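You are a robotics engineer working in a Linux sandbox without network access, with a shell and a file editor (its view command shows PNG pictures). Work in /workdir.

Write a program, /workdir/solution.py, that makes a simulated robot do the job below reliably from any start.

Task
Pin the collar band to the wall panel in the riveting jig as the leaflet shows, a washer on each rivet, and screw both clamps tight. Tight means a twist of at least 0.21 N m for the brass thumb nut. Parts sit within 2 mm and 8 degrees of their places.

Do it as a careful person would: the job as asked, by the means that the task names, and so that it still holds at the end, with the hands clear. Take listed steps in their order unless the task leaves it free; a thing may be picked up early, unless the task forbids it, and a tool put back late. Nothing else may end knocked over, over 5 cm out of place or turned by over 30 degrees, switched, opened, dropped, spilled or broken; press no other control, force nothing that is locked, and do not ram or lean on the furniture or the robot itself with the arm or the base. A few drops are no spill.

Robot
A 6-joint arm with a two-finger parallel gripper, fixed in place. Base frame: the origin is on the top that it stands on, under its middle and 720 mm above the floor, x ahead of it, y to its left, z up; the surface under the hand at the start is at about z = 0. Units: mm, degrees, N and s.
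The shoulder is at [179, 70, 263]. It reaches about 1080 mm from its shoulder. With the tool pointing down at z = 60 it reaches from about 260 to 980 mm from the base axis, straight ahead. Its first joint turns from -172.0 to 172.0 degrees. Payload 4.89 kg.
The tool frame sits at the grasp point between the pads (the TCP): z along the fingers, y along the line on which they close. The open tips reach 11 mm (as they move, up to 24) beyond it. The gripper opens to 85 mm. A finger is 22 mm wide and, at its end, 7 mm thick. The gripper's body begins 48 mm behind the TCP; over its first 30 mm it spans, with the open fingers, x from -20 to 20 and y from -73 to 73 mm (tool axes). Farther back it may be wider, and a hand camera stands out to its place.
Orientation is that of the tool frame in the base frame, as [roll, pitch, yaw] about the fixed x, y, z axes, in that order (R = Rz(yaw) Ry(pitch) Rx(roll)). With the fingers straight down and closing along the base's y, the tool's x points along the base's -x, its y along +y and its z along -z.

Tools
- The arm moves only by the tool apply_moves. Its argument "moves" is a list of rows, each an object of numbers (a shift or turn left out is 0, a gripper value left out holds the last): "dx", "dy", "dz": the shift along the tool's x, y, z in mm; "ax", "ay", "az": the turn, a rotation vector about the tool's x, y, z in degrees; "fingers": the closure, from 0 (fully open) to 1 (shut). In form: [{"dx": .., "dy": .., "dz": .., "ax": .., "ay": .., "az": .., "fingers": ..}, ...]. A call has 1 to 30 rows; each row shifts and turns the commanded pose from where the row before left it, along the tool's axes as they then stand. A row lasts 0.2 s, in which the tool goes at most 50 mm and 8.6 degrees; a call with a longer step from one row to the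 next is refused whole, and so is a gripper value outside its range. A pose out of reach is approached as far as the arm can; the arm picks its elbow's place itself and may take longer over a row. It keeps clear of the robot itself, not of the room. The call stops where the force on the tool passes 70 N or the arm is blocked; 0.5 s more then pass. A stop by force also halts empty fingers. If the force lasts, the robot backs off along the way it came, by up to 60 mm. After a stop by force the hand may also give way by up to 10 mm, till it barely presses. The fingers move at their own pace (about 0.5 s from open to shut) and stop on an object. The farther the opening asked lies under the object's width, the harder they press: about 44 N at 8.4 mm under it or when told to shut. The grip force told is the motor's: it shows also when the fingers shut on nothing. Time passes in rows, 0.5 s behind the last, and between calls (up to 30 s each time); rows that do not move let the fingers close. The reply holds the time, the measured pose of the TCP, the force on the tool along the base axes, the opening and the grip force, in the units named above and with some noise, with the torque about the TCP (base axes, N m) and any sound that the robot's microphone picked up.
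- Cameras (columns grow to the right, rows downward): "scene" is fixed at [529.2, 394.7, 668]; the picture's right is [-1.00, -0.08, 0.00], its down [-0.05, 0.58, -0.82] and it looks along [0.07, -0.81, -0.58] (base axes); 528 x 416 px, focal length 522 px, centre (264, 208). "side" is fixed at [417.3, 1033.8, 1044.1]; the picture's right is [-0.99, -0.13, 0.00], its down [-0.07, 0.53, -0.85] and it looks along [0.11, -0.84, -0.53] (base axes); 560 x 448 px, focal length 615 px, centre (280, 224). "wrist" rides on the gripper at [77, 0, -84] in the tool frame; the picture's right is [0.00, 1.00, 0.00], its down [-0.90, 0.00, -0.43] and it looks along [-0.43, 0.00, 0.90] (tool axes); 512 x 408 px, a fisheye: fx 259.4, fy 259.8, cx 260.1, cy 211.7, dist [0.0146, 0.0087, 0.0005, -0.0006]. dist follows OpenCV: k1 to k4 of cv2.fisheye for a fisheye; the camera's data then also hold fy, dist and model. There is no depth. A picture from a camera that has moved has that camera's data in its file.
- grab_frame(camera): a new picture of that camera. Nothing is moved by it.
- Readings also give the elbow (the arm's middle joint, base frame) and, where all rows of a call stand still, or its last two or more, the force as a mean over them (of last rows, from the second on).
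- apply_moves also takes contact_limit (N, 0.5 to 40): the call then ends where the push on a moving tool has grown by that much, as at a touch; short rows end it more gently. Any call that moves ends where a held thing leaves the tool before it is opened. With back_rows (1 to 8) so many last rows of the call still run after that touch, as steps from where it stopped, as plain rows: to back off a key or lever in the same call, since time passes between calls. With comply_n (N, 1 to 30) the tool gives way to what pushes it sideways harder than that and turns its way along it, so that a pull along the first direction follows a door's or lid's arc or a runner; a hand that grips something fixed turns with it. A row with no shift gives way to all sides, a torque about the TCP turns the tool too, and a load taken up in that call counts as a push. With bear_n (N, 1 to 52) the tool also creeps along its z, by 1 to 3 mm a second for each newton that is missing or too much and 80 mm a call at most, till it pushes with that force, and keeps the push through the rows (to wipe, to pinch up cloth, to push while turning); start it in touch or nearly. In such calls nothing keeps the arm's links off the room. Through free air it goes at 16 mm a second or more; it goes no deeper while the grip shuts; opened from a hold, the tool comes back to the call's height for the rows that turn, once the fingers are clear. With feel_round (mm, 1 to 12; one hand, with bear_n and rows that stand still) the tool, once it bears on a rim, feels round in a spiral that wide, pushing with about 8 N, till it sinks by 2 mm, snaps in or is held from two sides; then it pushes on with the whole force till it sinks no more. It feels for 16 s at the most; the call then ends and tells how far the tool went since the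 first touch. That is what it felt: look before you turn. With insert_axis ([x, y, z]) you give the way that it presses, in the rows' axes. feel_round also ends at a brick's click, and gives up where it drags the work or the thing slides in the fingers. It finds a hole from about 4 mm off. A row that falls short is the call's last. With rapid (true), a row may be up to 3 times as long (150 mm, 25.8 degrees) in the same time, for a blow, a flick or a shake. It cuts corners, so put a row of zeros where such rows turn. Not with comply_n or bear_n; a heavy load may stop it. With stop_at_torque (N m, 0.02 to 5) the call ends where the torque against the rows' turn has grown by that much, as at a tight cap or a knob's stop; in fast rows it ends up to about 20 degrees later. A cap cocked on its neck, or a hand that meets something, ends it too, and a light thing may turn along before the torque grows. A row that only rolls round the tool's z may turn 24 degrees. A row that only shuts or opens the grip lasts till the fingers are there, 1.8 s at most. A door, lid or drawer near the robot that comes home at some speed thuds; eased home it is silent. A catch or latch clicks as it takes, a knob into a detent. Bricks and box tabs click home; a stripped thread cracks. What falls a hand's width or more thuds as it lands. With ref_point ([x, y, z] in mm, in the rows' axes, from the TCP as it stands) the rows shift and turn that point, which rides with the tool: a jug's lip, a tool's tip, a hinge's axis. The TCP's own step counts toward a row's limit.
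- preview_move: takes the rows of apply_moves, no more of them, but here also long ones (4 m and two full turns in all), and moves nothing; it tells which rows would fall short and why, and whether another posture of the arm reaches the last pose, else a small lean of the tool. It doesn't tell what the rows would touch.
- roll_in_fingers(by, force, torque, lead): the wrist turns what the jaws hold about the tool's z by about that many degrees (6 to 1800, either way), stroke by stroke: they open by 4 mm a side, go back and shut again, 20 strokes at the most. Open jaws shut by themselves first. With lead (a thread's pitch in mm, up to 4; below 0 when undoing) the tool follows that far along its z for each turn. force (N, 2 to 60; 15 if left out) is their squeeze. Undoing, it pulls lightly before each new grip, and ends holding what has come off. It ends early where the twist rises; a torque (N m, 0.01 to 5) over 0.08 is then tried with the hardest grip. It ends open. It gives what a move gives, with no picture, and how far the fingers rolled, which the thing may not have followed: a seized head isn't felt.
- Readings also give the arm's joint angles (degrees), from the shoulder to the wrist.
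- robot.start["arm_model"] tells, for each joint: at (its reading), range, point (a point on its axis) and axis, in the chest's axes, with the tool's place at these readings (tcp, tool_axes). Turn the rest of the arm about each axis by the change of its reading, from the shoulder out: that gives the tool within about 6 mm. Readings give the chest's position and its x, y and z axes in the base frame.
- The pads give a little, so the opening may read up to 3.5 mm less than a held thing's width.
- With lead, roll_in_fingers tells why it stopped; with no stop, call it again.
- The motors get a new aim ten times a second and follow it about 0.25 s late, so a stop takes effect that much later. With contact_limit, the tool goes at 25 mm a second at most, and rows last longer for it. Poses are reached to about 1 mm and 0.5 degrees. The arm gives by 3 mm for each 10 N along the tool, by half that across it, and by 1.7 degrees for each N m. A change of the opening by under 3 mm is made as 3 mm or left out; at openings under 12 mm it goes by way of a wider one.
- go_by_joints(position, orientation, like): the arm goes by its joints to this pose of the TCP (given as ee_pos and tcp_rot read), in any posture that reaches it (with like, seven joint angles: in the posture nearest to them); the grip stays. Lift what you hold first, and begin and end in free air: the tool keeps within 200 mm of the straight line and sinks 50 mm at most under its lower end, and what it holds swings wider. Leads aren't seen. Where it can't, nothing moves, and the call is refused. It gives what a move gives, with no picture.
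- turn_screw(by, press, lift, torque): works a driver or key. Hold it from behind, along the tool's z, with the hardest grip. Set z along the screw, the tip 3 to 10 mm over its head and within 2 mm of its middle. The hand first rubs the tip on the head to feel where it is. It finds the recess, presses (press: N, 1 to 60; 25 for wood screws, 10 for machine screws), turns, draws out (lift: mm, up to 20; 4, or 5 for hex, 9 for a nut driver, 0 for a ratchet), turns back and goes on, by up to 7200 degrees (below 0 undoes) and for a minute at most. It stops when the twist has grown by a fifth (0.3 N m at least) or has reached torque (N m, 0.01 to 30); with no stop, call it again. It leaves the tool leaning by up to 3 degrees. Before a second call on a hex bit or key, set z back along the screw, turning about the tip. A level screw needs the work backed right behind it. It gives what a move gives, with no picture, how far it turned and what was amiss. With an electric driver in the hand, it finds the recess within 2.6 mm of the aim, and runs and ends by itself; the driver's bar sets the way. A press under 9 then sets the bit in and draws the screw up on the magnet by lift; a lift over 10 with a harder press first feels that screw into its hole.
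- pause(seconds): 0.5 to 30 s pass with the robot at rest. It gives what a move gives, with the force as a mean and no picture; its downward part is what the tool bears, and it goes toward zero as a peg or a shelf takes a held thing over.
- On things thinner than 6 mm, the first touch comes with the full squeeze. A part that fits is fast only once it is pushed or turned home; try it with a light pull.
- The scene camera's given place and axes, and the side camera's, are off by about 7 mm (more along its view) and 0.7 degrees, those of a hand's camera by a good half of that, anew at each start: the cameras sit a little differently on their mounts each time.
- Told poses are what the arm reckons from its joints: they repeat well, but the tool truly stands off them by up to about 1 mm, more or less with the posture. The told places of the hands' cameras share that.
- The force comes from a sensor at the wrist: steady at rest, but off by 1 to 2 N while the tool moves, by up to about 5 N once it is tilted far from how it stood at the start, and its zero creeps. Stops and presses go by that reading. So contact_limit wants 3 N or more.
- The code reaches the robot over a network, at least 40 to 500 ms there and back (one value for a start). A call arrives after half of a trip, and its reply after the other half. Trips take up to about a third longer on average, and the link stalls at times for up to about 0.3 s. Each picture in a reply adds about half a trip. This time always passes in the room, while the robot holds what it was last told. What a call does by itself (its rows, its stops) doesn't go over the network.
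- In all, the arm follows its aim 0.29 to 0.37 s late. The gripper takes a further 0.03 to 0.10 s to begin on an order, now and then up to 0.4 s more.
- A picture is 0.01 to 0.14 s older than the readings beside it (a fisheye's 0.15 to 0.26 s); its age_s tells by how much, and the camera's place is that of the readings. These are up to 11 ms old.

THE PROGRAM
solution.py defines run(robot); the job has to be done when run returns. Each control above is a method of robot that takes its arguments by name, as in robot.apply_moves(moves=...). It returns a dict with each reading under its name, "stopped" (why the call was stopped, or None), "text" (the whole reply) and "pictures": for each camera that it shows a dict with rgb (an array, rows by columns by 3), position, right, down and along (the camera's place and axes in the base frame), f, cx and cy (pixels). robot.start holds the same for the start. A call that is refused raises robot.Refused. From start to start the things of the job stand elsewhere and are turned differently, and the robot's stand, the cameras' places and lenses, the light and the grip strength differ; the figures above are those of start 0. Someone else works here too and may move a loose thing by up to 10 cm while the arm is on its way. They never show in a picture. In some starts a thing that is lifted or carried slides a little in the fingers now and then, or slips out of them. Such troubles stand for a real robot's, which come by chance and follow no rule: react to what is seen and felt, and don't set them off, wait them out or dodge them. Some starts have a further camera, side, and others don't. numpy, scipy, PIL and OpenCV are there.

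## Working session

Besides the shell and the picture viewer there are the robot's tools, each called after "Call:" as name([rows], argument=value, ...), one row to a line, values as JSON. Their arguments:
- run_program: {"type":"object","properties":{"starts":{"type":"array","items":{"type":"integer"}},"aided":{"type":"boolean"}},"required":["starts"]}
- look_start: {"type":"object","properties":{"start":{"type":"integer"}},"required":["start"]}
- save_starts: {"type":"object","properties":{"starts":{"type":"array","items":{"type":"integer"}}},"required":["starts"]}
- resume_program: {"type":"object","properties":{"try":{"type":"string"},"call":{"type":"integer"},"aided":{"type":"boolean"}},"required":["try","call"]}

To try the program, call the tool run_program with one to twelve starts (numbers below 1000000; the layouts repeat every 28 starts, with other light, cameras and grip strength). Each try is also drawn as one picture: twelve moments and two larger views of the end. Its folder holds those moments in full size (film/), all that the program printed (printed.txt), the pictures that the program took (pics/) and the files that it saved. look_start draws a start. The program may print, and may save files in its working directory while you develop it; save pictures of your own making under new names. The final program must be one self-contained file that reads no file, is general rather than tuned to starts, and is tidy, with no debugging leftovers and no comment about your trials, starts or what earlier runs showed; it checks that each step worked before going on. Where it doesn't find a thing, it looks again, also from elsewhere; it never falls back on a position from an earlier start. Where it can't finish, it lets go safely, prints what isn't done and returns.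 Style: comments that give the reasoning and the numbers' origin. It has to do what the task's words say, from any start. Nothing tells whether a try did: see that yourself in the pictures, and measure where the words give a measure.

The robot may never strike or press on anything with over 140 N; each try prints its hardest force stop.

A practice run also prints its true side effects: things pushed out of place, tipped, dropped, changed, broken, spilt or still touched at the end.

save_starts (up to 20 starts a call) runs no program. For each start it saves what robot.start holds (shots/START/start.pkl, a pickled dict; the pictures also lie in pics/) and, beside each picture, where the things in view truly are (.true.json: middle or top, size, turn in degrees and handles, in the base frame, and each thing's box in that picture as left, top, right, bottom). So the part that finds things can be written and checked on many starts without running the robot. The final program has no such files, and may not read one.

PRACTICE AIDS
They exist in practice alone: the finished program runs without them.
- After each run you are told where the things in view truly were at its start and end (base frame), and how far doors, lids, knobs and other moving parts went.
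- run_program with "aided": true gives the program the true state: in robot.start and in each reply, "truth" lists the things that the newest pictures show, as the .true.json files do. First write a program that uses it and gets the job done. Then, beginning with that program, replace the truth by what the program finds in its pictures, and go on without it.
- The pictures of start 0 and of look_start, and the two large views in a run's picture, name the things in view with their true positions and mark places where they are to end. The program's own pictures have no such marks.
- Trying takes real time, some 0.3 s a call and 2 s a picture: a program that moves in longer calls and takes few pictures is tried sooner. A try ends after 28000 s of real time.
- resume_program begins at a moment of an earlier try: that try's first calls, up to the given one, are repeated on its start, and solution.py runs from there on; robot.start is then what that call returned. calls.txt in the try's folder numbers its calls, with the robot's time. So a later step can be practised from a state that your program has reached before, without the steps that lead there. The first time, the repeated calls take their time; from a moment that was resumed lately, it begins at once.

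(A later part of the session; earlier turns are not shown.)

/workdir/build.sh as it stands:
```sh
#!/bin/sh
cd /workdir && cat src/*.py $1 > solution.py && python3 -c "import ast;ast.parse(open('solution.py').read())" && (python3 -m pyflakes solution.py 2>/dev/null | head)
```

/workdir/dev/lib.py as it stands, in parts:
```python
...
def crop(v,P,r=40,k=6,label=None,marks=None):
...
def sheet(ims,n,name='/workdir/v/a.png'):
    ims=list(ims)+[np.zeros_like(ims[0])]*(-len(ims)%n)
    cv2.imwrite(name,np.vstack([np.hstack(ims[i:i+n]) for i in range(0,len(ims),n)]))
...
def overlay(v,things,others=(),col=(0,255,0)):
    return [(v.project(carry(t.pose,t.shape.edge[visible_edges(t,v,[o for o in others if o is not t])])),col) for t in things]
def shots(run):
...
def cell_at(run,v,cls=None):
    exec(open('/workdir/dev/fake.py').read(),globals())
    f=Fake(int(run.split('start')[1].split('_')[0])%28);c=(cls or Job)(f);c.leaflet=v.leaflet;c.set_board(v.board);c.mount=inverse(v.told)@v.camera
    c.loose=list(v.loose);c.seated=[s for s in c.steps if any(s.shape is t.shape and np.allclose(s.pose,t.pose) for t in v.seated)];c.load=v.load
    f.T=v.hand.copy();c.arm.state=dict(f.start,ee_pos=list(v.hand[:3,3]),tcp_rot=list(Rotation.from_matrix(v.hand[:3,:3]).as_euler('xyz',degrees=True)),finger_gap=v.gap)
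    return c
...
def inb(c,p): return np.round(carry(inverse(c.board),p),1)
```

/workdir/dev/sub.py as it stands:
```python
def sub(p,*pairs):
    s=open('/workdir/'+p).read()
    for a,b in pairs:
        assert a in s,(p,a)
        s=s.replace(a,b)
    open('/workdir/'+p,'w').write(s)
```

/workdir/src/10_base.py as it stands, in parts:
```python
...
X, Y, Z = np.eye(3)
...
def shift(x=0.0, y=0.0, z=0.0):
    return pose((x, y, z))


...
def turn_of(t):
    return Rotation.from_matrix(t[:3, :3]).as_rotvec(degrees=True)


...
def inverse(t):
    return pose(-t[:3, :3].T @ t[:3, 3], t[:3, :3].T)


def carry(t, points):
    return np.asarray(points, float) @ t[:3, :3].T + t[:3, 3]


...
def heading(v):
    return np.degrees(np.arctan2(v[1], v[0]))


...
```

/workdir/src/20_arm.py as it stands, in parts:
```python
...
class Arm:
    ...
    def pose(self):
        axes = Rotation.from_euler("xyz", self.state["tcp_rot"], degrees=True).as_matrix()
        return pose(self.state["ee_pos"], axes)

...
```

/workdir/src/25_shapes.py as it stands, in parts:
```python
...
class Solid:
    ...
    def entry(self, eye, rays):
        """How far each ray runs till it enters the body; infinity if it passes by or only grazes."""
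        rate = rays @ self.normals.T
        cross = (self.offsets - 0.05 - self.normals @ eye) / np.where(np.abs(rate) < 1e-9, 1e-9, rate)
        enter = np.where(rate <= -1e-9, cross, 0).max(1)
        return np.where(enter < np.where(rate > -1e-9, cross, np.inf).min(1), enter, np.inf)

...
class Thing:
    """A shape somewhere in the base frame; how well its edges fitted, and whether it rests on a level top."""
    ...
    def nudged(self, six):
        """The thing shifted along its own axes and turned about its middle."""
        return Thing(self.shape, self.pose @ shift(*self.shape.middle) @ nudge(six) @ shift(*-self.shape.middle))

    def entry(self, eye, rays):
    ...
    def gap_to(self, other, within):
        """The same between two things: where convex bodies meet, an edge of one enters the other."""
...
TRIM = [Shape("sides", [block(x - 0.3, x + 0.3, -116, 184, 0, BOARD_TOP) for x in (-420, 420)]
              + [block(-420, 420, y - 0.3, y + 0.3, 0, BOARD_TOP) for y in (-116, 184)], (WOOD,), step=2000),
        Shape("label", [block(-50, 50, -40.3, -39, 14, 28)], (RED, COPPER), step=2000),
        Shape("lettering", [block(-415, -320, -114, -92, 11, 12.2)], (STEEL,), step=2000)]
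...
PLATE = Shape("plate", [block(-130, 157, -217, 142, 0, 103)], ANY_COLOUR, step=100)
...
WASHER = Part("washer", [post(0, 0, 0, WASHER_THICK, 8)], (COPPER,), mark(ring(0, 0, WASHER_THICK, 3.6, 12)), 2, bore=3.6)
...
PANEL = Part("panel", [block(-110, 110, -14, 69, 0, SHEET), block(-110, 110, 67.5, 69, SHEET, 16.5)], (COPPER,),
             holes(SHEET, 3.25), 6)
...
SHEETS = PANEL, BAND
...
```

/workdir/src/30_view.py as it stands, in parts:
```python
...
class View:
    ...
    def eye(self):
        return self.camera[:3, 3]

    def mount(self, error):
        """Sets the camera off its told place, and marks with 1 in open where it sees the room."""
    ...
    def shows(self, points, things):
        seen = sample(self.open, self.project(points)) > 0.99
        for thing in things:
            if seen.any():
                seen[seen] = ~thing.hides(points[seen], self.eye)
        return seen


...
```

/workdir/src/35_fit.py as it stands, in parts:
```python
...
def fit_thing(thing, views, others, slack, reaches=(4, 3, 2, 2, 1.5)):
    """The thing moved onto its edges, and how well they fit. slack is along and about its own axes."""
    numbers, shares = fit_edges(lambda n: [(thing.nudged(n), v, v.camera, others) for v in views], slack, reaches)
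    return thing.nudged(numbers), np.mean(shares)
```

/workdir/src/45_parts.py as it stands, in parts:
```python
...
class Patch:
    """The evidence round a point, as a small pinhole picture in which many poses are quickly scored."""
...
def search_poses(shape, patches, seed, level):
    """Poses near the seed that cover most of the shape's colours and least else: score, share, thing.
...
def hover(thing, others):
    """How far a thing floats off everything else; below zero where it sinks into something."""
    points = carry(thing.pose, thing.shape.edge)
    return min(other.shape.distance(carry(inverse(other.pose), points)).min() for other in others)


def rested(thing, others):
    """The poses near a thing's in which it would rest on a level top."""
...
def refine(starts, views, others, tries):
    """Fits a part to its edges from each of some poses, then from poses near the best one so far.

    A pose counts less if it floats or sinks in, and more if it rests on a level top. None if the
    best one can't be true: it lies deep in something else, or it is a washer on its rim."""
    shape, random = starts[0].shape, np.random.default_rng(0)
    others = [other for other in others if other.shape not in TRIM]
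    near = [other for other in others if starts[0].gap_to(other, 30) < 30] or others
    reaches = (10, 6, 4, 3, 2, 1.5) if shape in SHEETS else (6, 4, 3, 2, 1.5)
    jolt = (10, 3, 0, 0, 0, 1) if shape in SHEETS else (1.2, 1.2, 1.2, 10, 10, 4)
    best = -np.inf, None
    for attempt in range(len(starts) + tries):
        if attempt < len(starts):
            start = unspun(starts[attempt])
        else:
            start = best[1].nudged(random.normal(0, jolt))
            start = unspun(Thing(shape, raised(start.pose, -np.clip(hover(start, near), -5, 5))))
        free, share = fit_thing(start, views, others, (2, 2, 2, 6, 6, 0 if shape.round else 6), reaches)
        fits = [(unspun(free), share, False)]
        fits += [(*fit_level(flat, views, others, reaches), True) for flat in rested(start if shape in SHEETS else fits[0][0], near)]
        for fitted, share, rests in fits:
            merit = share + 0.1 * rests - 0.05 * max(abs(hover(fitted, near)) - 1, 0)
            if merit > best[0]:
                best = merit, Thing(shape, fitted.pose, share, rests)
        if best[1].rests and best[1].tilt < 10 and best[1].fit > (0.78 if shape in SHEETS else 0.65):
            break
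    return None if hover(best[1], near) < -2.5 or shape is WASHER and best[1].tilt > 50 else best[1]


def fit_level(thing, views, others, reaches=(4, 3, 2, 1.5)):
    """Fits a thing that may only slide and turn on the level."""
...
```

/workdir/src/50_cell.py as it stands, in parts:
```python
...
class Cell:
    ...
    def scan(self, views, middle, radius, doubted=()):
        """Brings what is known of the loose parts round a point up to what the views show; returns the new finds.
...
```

```bash
cd /workdir && cat > tmp.py <<'E'
exec(open('dev/lib.py').read())
run='020_start108';V=shots(run);c=cell_at(run,V[13]);vs=V[2:13];c.loose=[]
for v in vs: v.mount(c.mount)
_id=identify
def identify(shapes,seed,views,known,tries):
    r=_id(shapes,seed,views,known,tries)
    if shapes[0] in SHEETS:
        print([s.name for s in shapes],inb(c,seed),len(views),r and (r.shape.name,inb(c,r.middle),r.info))
        patches = [Patch(view, seed, 1.5 * shapes[0].radius + 16, known) for view in views]
        level = seed[2] - min(thing.entry(seed, -Z[None])[0] for thing in known)
        for shape in shapes:
            res=search_poses(shape,patches,seed,level)
            f=refine([res[0][2],res[0][2].nudged((0,0,0,0,0,180))],views,known,tries)
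            print('   ',shape.name,[(round(a),round(float(b),2),inb(c,t.middle),round(heading(c.board[:3,:3].T@t.pose[:3,0]))) for a,b,t in res],f and (inb(c,f.middle),f.fit,f.rests))
    return r
c.scan(vs,c.board[:3,3],900)
print([(t.shape.name,inb(c,t.middle)) for t in c.loose if t.shape in SHEETS])
print([(t['name'],inb(c,t['centre'])) for t in vs[3].truth if 'panel' in t['name'] or 'band' in t['name']])
ims=[cv2.resize(v.rgb[:,:,::-1].astype(np.uint8),(512,408)) for v in vs[3:6]]
sheet(ims,3)
E
python3 tmp.py
```

```text
['panel', 'band'] [-255.5  111.5   15.9] 3 None
    panel [(36086, 0.89, array([-296.3,  107.3,   27.5]), 0)] None
    band [(17973, 0.94, array([-294.2,  116.9,   30.6]), -11)] (array([-311.3,  132.4,   27. ]), np.float64(0.320287732998652), True)
['panel', 'band'] [-230.5    1.7   20.9] 4 ('band', array([-297.8,    0.9,   27. ]), (22493, 0.93, 0.7, True, 4))
    panel [(32406, 0.81, array([-296.3,  106.4,   27.4]), -177)] None
    band [(22493, 0.93, array([-296.2,    0.8,   26.7]), -180)] (array([-297.8,    0.9,   27. ]), np.float64(0.6955396781354052), True)
['panel', 'band'] [ 96.1 -23.   35.1] 4 None
    panel [(219, 0.46, array([10.2, 14.7, 18.6]), -9)] None
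    band [(168, 0.4, array([26.3, 19.3, 20.4]), 158)] (array([10.5, 22.2, 37. ]), np.float64(0.060208690680388796), True)
['panel', 'band'] [-222.6   98.7   17.8] 4 None
    panel [(38501, 0.89, array([-298.1,  107.5,   27. ]), -1)] None
    band [(18852, 0.94, array([-293.5,   98.6,   26.1]), 174)] (array([-297.5,   91.4,   27. ]), np.float64(0.19640338469339408), True)
['panel', 'band'] [-299.5  107.9   10.1] 3 None
    panel [(39694, 0.9, array([-298. ,  108.1,   26.7]), 0)] None
    band [(19358, 0.94, array([-294.9,  111.5,   27.2]), -11)] (array([-295.7,  114.5,   27. ]), np.float64(0.15222019834041692), True)
['panel', 'band'] [-36.   44.6  31.6] 4 None
    panel [(310, 0.4, array([-36.8,  14.2,  20.4]), 5)] None
    band [(164, 0.31, array([-28.8,  33.9,  20.9]), 165)] (array([-22.9,  30.4,  37. ]), np.float64(0.04414059938283804), True)
['panel', 'band'] [-300.    72.5   11.1] 4 ('band', array([-297.8,   83.5,   27. ]), (20352, 0.93, 0.5, True, 4))
    panel [(39915, 0.91, array([-298.3,  106.7,   27.3]), -1)] None
    band [(20352, 0.93, array([-296.3,   83.9,   25.2]), -180)] (array([-297.8,   83.5,   27. ]), np.float64(0.4955073004041354), True)
['panel', 'band'] [-50.4  -1.6  35.1] 4 None
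    panel [(314, 0.35, array([-29.7,  17.6,  20.1]), -5)] None
    band [(104, 0.33, array([ 7.2, 14.6, 20.2]), 169)] None
['panel', 'band'] [137.4   2.4  35.2] 4 None
    panel [(229, 0.12, array([48.8, 25.6, 22.5]), -175)] (array([49.8, 33.6, 20.2]), np.float64(0.5432807807807808), True)
    band [(197, 0.5, array([117.7, -23.7,  11.7]), -174)] None
['panel', 'band'] [-269.6  126.8   17.5] 3 ('band', array([-302.5,  130.7,   19. ]), (16369, 0.88, 0.43, True, 3))
    panel [(17734, 0.54, array([-300.3,  108.8,   26.9]), 0)] None
    band [(16369, 0.88, array([-296.2,  130.9,   25.2]), -179)] (array([-302.5,  130.7,   19. ]), np.float64(0.43493027148759006), True)
['panel', 'band'] [107.1  39.4  33.5] 4 None
    panel [(140, 0.07, array([48.1, 23.1, 24. ]), -175)] (array([45.6, 34.7, 38.2]), np.float64(0.3212334433628456), True)
    band [(130, 0.34, array([34.6, 42.4, 20.9]), -179)] (array([45.1, 41.2, 37. ]), np.float64(0.02508059845992908), True)
[('band', array([-297.8,    0.9,   27. ])), ('band', array([-297.8,   83.5,   27. ])), ('band', array([-302.5,  130.7,   19. ]))]
[('toothed wall panel', array([-299.1,  108.4,   28. ])), ('lipped collar band', array([-299.2,    1.4,   27. ]))]
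```

View /workdir/v/a.png

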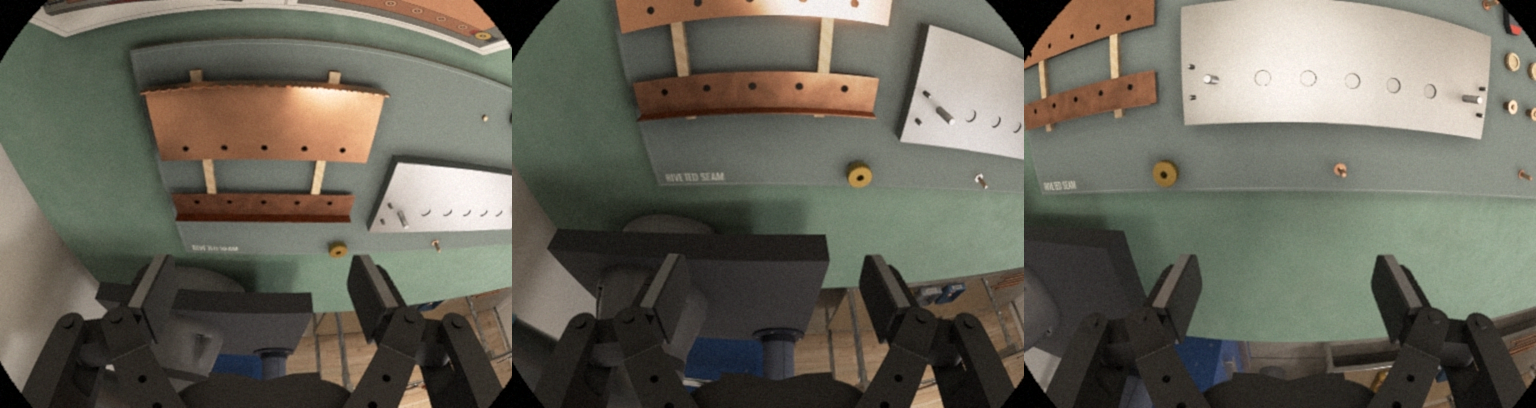

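```bash
cd /workdir && cat > tmp.py <<'E'
exec(open('dev/lib.py').read())
run='020_start108';V=shots(run);c=cell_at(run,V[13]);vs=V[2:13];c.loose=[]
for v in vs: v.mount(c.mount)
known=c.things+[Thing(s,c.board) for s in TRIM]
t=Thing(PANEL,c.board@shift(-298,107.7,27)@shift(*-PANEL.middle))
print(c.leaflet[:3,3])
for o in c.things: print(o.shape.name,round(hover(t,[o]),1),round(t.gap_to(o,30),1))
print([inb(c,x.middle) for x in rested(t,c.things)])
print(inverse(c.board)@np.eye(4))
print(inb(c,carry(np.eye(4),PLATE.corners)))
E
python3 tmp.py; head -20 runs/020_start108/log.txt
```

```text
[-70. 208.   0.]
bench 18.8 18.8
walls 250.8 30
leaflet 56.8 30
board 6.8 6.8
jig 33.0 30
studs and guide pins 65.6 30
cups, pegs and rails -1.2 0.0
stand 212.3 30
plate 193.7 30
[array([-298. ,  107.7,   20.2]), array([-298. ,  107.7,   28.2])]
[[   0.00086987   -0.99999962    0.         -441.47857042]
 [   0.99999962    0.00086987    0.         -284.46688676]
 [   0.            0.            1.            0.        ]
 [   0.            0.            0.            1.        ]]
[[-224.6 -414.7    0. ]
 [-224.3 -127.7    0. ]
 [-583.3 -127.3    0. ]
 [-583.6 -414.3    0. ]
 [-224.6 -414.7  103. ]
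 [-224.3 -127.7  103. ]
 [-583.3 -127.3  103. ]
 [-583.6 -414.3  103. ]]
   68 c28 p14 == rivet [120.2 127.4  22.5] 0 (308, 0.96, 0.71, True, 2) True 0 0
   73 c31 p15 confirm [0.3 0.2 0. ] 0.64 0.71
   83 c41 p15 down None [ 0.  -0.1 -0.3]
   84 c42 p15 shut 6.3 40.7 [0.3, -0.4, 0.6]
   89 c45 p16   slide 0.0 [-0.6  0.  -0.1  0.   0.1  0. ] 0.72
   89 c45 p16   slide 1.7 [ 0.  -0.   0.3 -0.  -0.  -0. ] 0.27
   89 c45 p16   slide 3.4 [ 0.2 -0.1  0.8  0.  -0.  -0. ] 0.43
   89 c45 p16   slide 6.8 [-0.   0.   0.  -0.  -0.2 -0. ] 0.43
   89 c45 p16 load [-0.6  0.  -0.1] 0.72 true [ 1.  -0.2 -0.4] tilt 0/0
   89 c45 p16 anchor [ 0.08 -0.3   0.43] [0.99 0.62]
   97 c54 p16 off [[0.5, 0.2], [0.5, 0.2]]
   99 c55 p16 in -0.7 of 2.4 True [1.0, -0.5, 0.7]
  102 c58 p17 anchor [ 0.09 -0.18  0.11] [0.98 0.73]
  102 c58 p17 sits rivet 0.4 0.69
  108 c62 p19 == rivet [356.8  45.9  22.5] 0 (301, 0.95, 0.7, True, 2) True 2 0
  112 c65 p20 confirm [ 0.4 -0.1  0. ] 0.65 0.7
  123 c75 p20 down None [-0.1 -0.2  0.3]
  124 c76 p20 shut 6.3 39.5 [0.2, -0.3, 0.3]
  130 c79 p21   slide 0.0 [ 0.1  0.4  0.  -0.2 -0.1  0. ] 0.46
  130 c79 p21   slide 1.7 [-0.2  0.4 -0.8 -0.1 -0.2  0. ] 0.41
```

```bash
cd /workdir && cat > tmp.py <<'E'
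exec(open('dev/lib.py').read())
run='020_start108';V=shots(run);c=cell_at(run,V[13]);vs=V[2:13];c.loose=[]
for v in vs: v.mount(c.mount)
known=c.things
t=Thing(PANEL,c.board@shift(-298,107.7,27)@shift(*-PANEL.middle))
seed=carry(c.board,(-300,72.5,11))
near=sorted([v for v in vs if v.shows(seed[None],())[0]],key=lambda v:np.linalg.norm(v.eye-seed))[:4]
reaches=(10,6,4,3,2,1.5)
for st in (t,t.nudged((0,0,0,0,0,180))):
    f,s=fit_thing(st,near,known,(2,2,2,6,6,6),reaches);print('free',inb(c,f.middle),f.tilt,s,hover(f,known))
    for r in rested(st,known):
        f,s=fit_level(r,near,known,reaches);print('rest',inb(c,f.middle),s,hover(f,known))
f,s=fit_level(list(rested(t,known))[1],near,known,reaches)
sheet([crop(v,f.middle,150,3,None,overlay(v,[f],known)) for v in near[:2]],2)
E
python3 tmp.py
```

```text
free [-298.8  107.5   25.7] 1.631487673901445 0.8630530759232984 -3.7225443480121143
rest [-302.3  106.2   20.2] 0.5026379938190881 -1.4000000000000004
rest [-298.2  108.3   28.2] 0.44987460582222627 0.0
free [-298.4  106.7   27.8] 0.10091230623171597 0.47781082097426036 -0.5015141874374436
rest [-302.3  106.    20.2] 0.47745827921650796 -1.4000000000000004
rest [-298.2  106.7   28.2] 0.4722154613966849 0.0
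```

View /workdir/v/a.png

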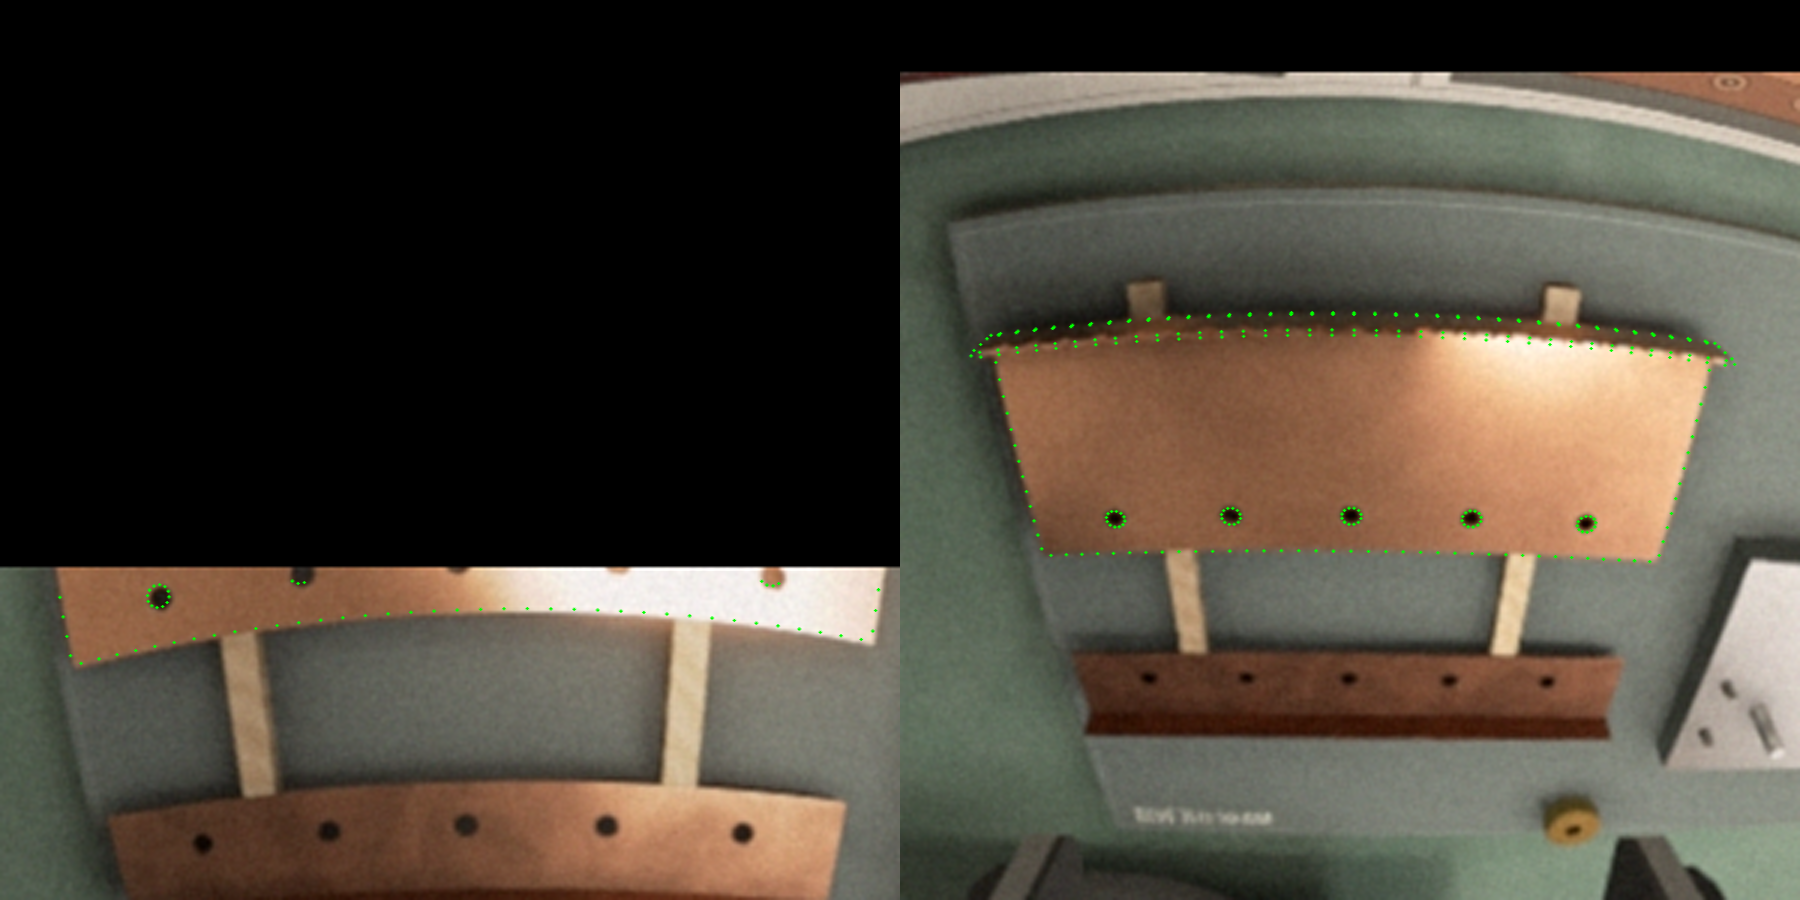

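```bash
cd /workdir && grep -n -A12 "== panel" runs/020_start108/log.txt | head -30; grep -n "survey\|TROUBLE" runs/020_start108/log.txt | head -5; python3 - <<'E'
exec(open('dev/sub.py').read())
sub('src/45_parts.py',("    return None if hover(best[1], near) < -2.5 or shape is WASHER and best[1].tilt > 50 else best[1]",
"    sunk = hover(best[1], near) < -2.2 - shape.radius / 30   # a fit is good to 2 mm and 2 degrees\n    return None if sunk or shape is WASHER and best[1].tilt > 50 else best[1]"))
E
cat > tmp.py <<'E'
exec(open('dev/lib.py').read())
for run in sorted(glob.glob('runs/020*')):
    run=run[5:];V=shots(run);c=cell_at(run,V[13]);
    tr={t['name']:t for v in V[2:13] for t in v.truth}
    print(run,[inb(c,t['centre']) for n,t in tr.items() if 'panel' in n or 'band' in n],c.mount[:3,3].round(1),turn_of(c.mount).round(2))
E
python3 tmp.py
```

```text
108:  316 c235 p54 == panel [-298.2  108.1   28.2] 0 (27743, 0.74, 0.74, True, 2) True 0.0 0
109-  326 c238 p55 confirm [1.  0.4 0. ] 0.76 0.74
110-  331 c241 p55 down None [-0.2 -0.  -0.1]
111-  332 c242 p55 shut 1.2 35.0 [-0.3, -0.9, 1.6]
112-  338 c245 p56   slide 0.0 [ 0.1  0.7 -1.5  0.1 -1.2  0.1] 0.71
113-  338 c245 p56 load [-0.2  0.7  0.4] 0.73 true [ 0.5 -1.   0.1] tilt 0/0
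114-  338 c245 p56 anchor [-0.06  1.29  0.43] [0.97 0.57]
115-  346 c254 p56 off [[0.3, 0.5], [0.3, -0.5]]
116-  351 c255 p56 in -1.3 of 18.6 False [0.4, -0.2, 1.1]
117-  354 c258 p57 anchor [-0.24  1.18  0.57] [1.  0.6]
118-  354 c258 p57 sits panel 0.6 0.79
119-  358 c262 p59 == band [-297.9    1.2   27. ] 0 (15237, 0.93, 0.75, True, 2) True 5.0 15
120-  367 c265 p60 confirm [0.8 0.5 0. ] 0.81 0.75
107:  277 c211 p42 survey 0
020_start100 [array([-297.6,  107.5,   28. ]), array([-297.7,    0.5,   27. ])] [ 1.2 -3.9  4.9] [0.07 0.13 0.04]
020_start102 [array([-298.6,  109.1,   28. ]), array([-298. ,    2.3,   27. ])] [-1.2 -0.1  0.9] [-0.55  0.1  -0.36]
020_start103 [array([-297.9,  107.9,   28. ]), array([-297.9,    0.9,   27. ])] [-2.1  2.4  3.2] [-0.17 -0.06 -0.03]
020_start107 [array([-298.9,  106.2,   28. ]), array([-298.6,   -0.8,   27. ])] [-6. -4. -0.] [ 0.18  0.53 -0.04]
020_start108 [array([-299.1,  108.4,   28. ]), array([-299.2,    1.4,   27. ])] [ 0.5  0.9 -0.6] [ 0.   -0.23 -0.26]
020_start109 [array([-297.6,  107.4,   28. ]), array([-297.6,   -0.1,   27. ])] [2.6 2.2 5.6] [-0.    0.3   0.14]
020_start110 [array([-297.3,  108.1,   28. ]), array([-297.3,    0.6,   27. ])] [1.3 1.  3.5] [-0.67  0.08 -0.2 ]
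020_start111 [array([-298.8,  107.9,   28. ]), array([-298.1,    1.1,   27. ])] [-0.5 -1.4 -0.7] [-0.09  0.06  0.48]
020_start85 [array([-297.5,  108.3,   28. ]), array([-297.5,    0.8,   27. ])] [ 2.3 -1.6  1.4] [ 0.42 -0.19  0.04]
020_start88 [array([-298.2,  107.6,   28. ]), array([-298.2,    0.6,   27. ])] [-0.6  0.9 -1.5] [-0.03 -0.   -0.05]
020_start93 [array([-296.7,  107.9,   28. ]), array([-296.8,    0.9,   27. ])] [  0.7   2.5 -12.5] [-0.41 -0.3   0.68]
020_start98 [array([-297.9,  107.4,   28. ]), array([-298. ,    1.3,   27. ])] [ 1.8  1.7 -3.1] [-0.24 -0.08 -0.28]
```

```bash
cd /workdir && ./build.sh dev/trace.py && wc -l solution.py
```

```text
1747 solution.py
```

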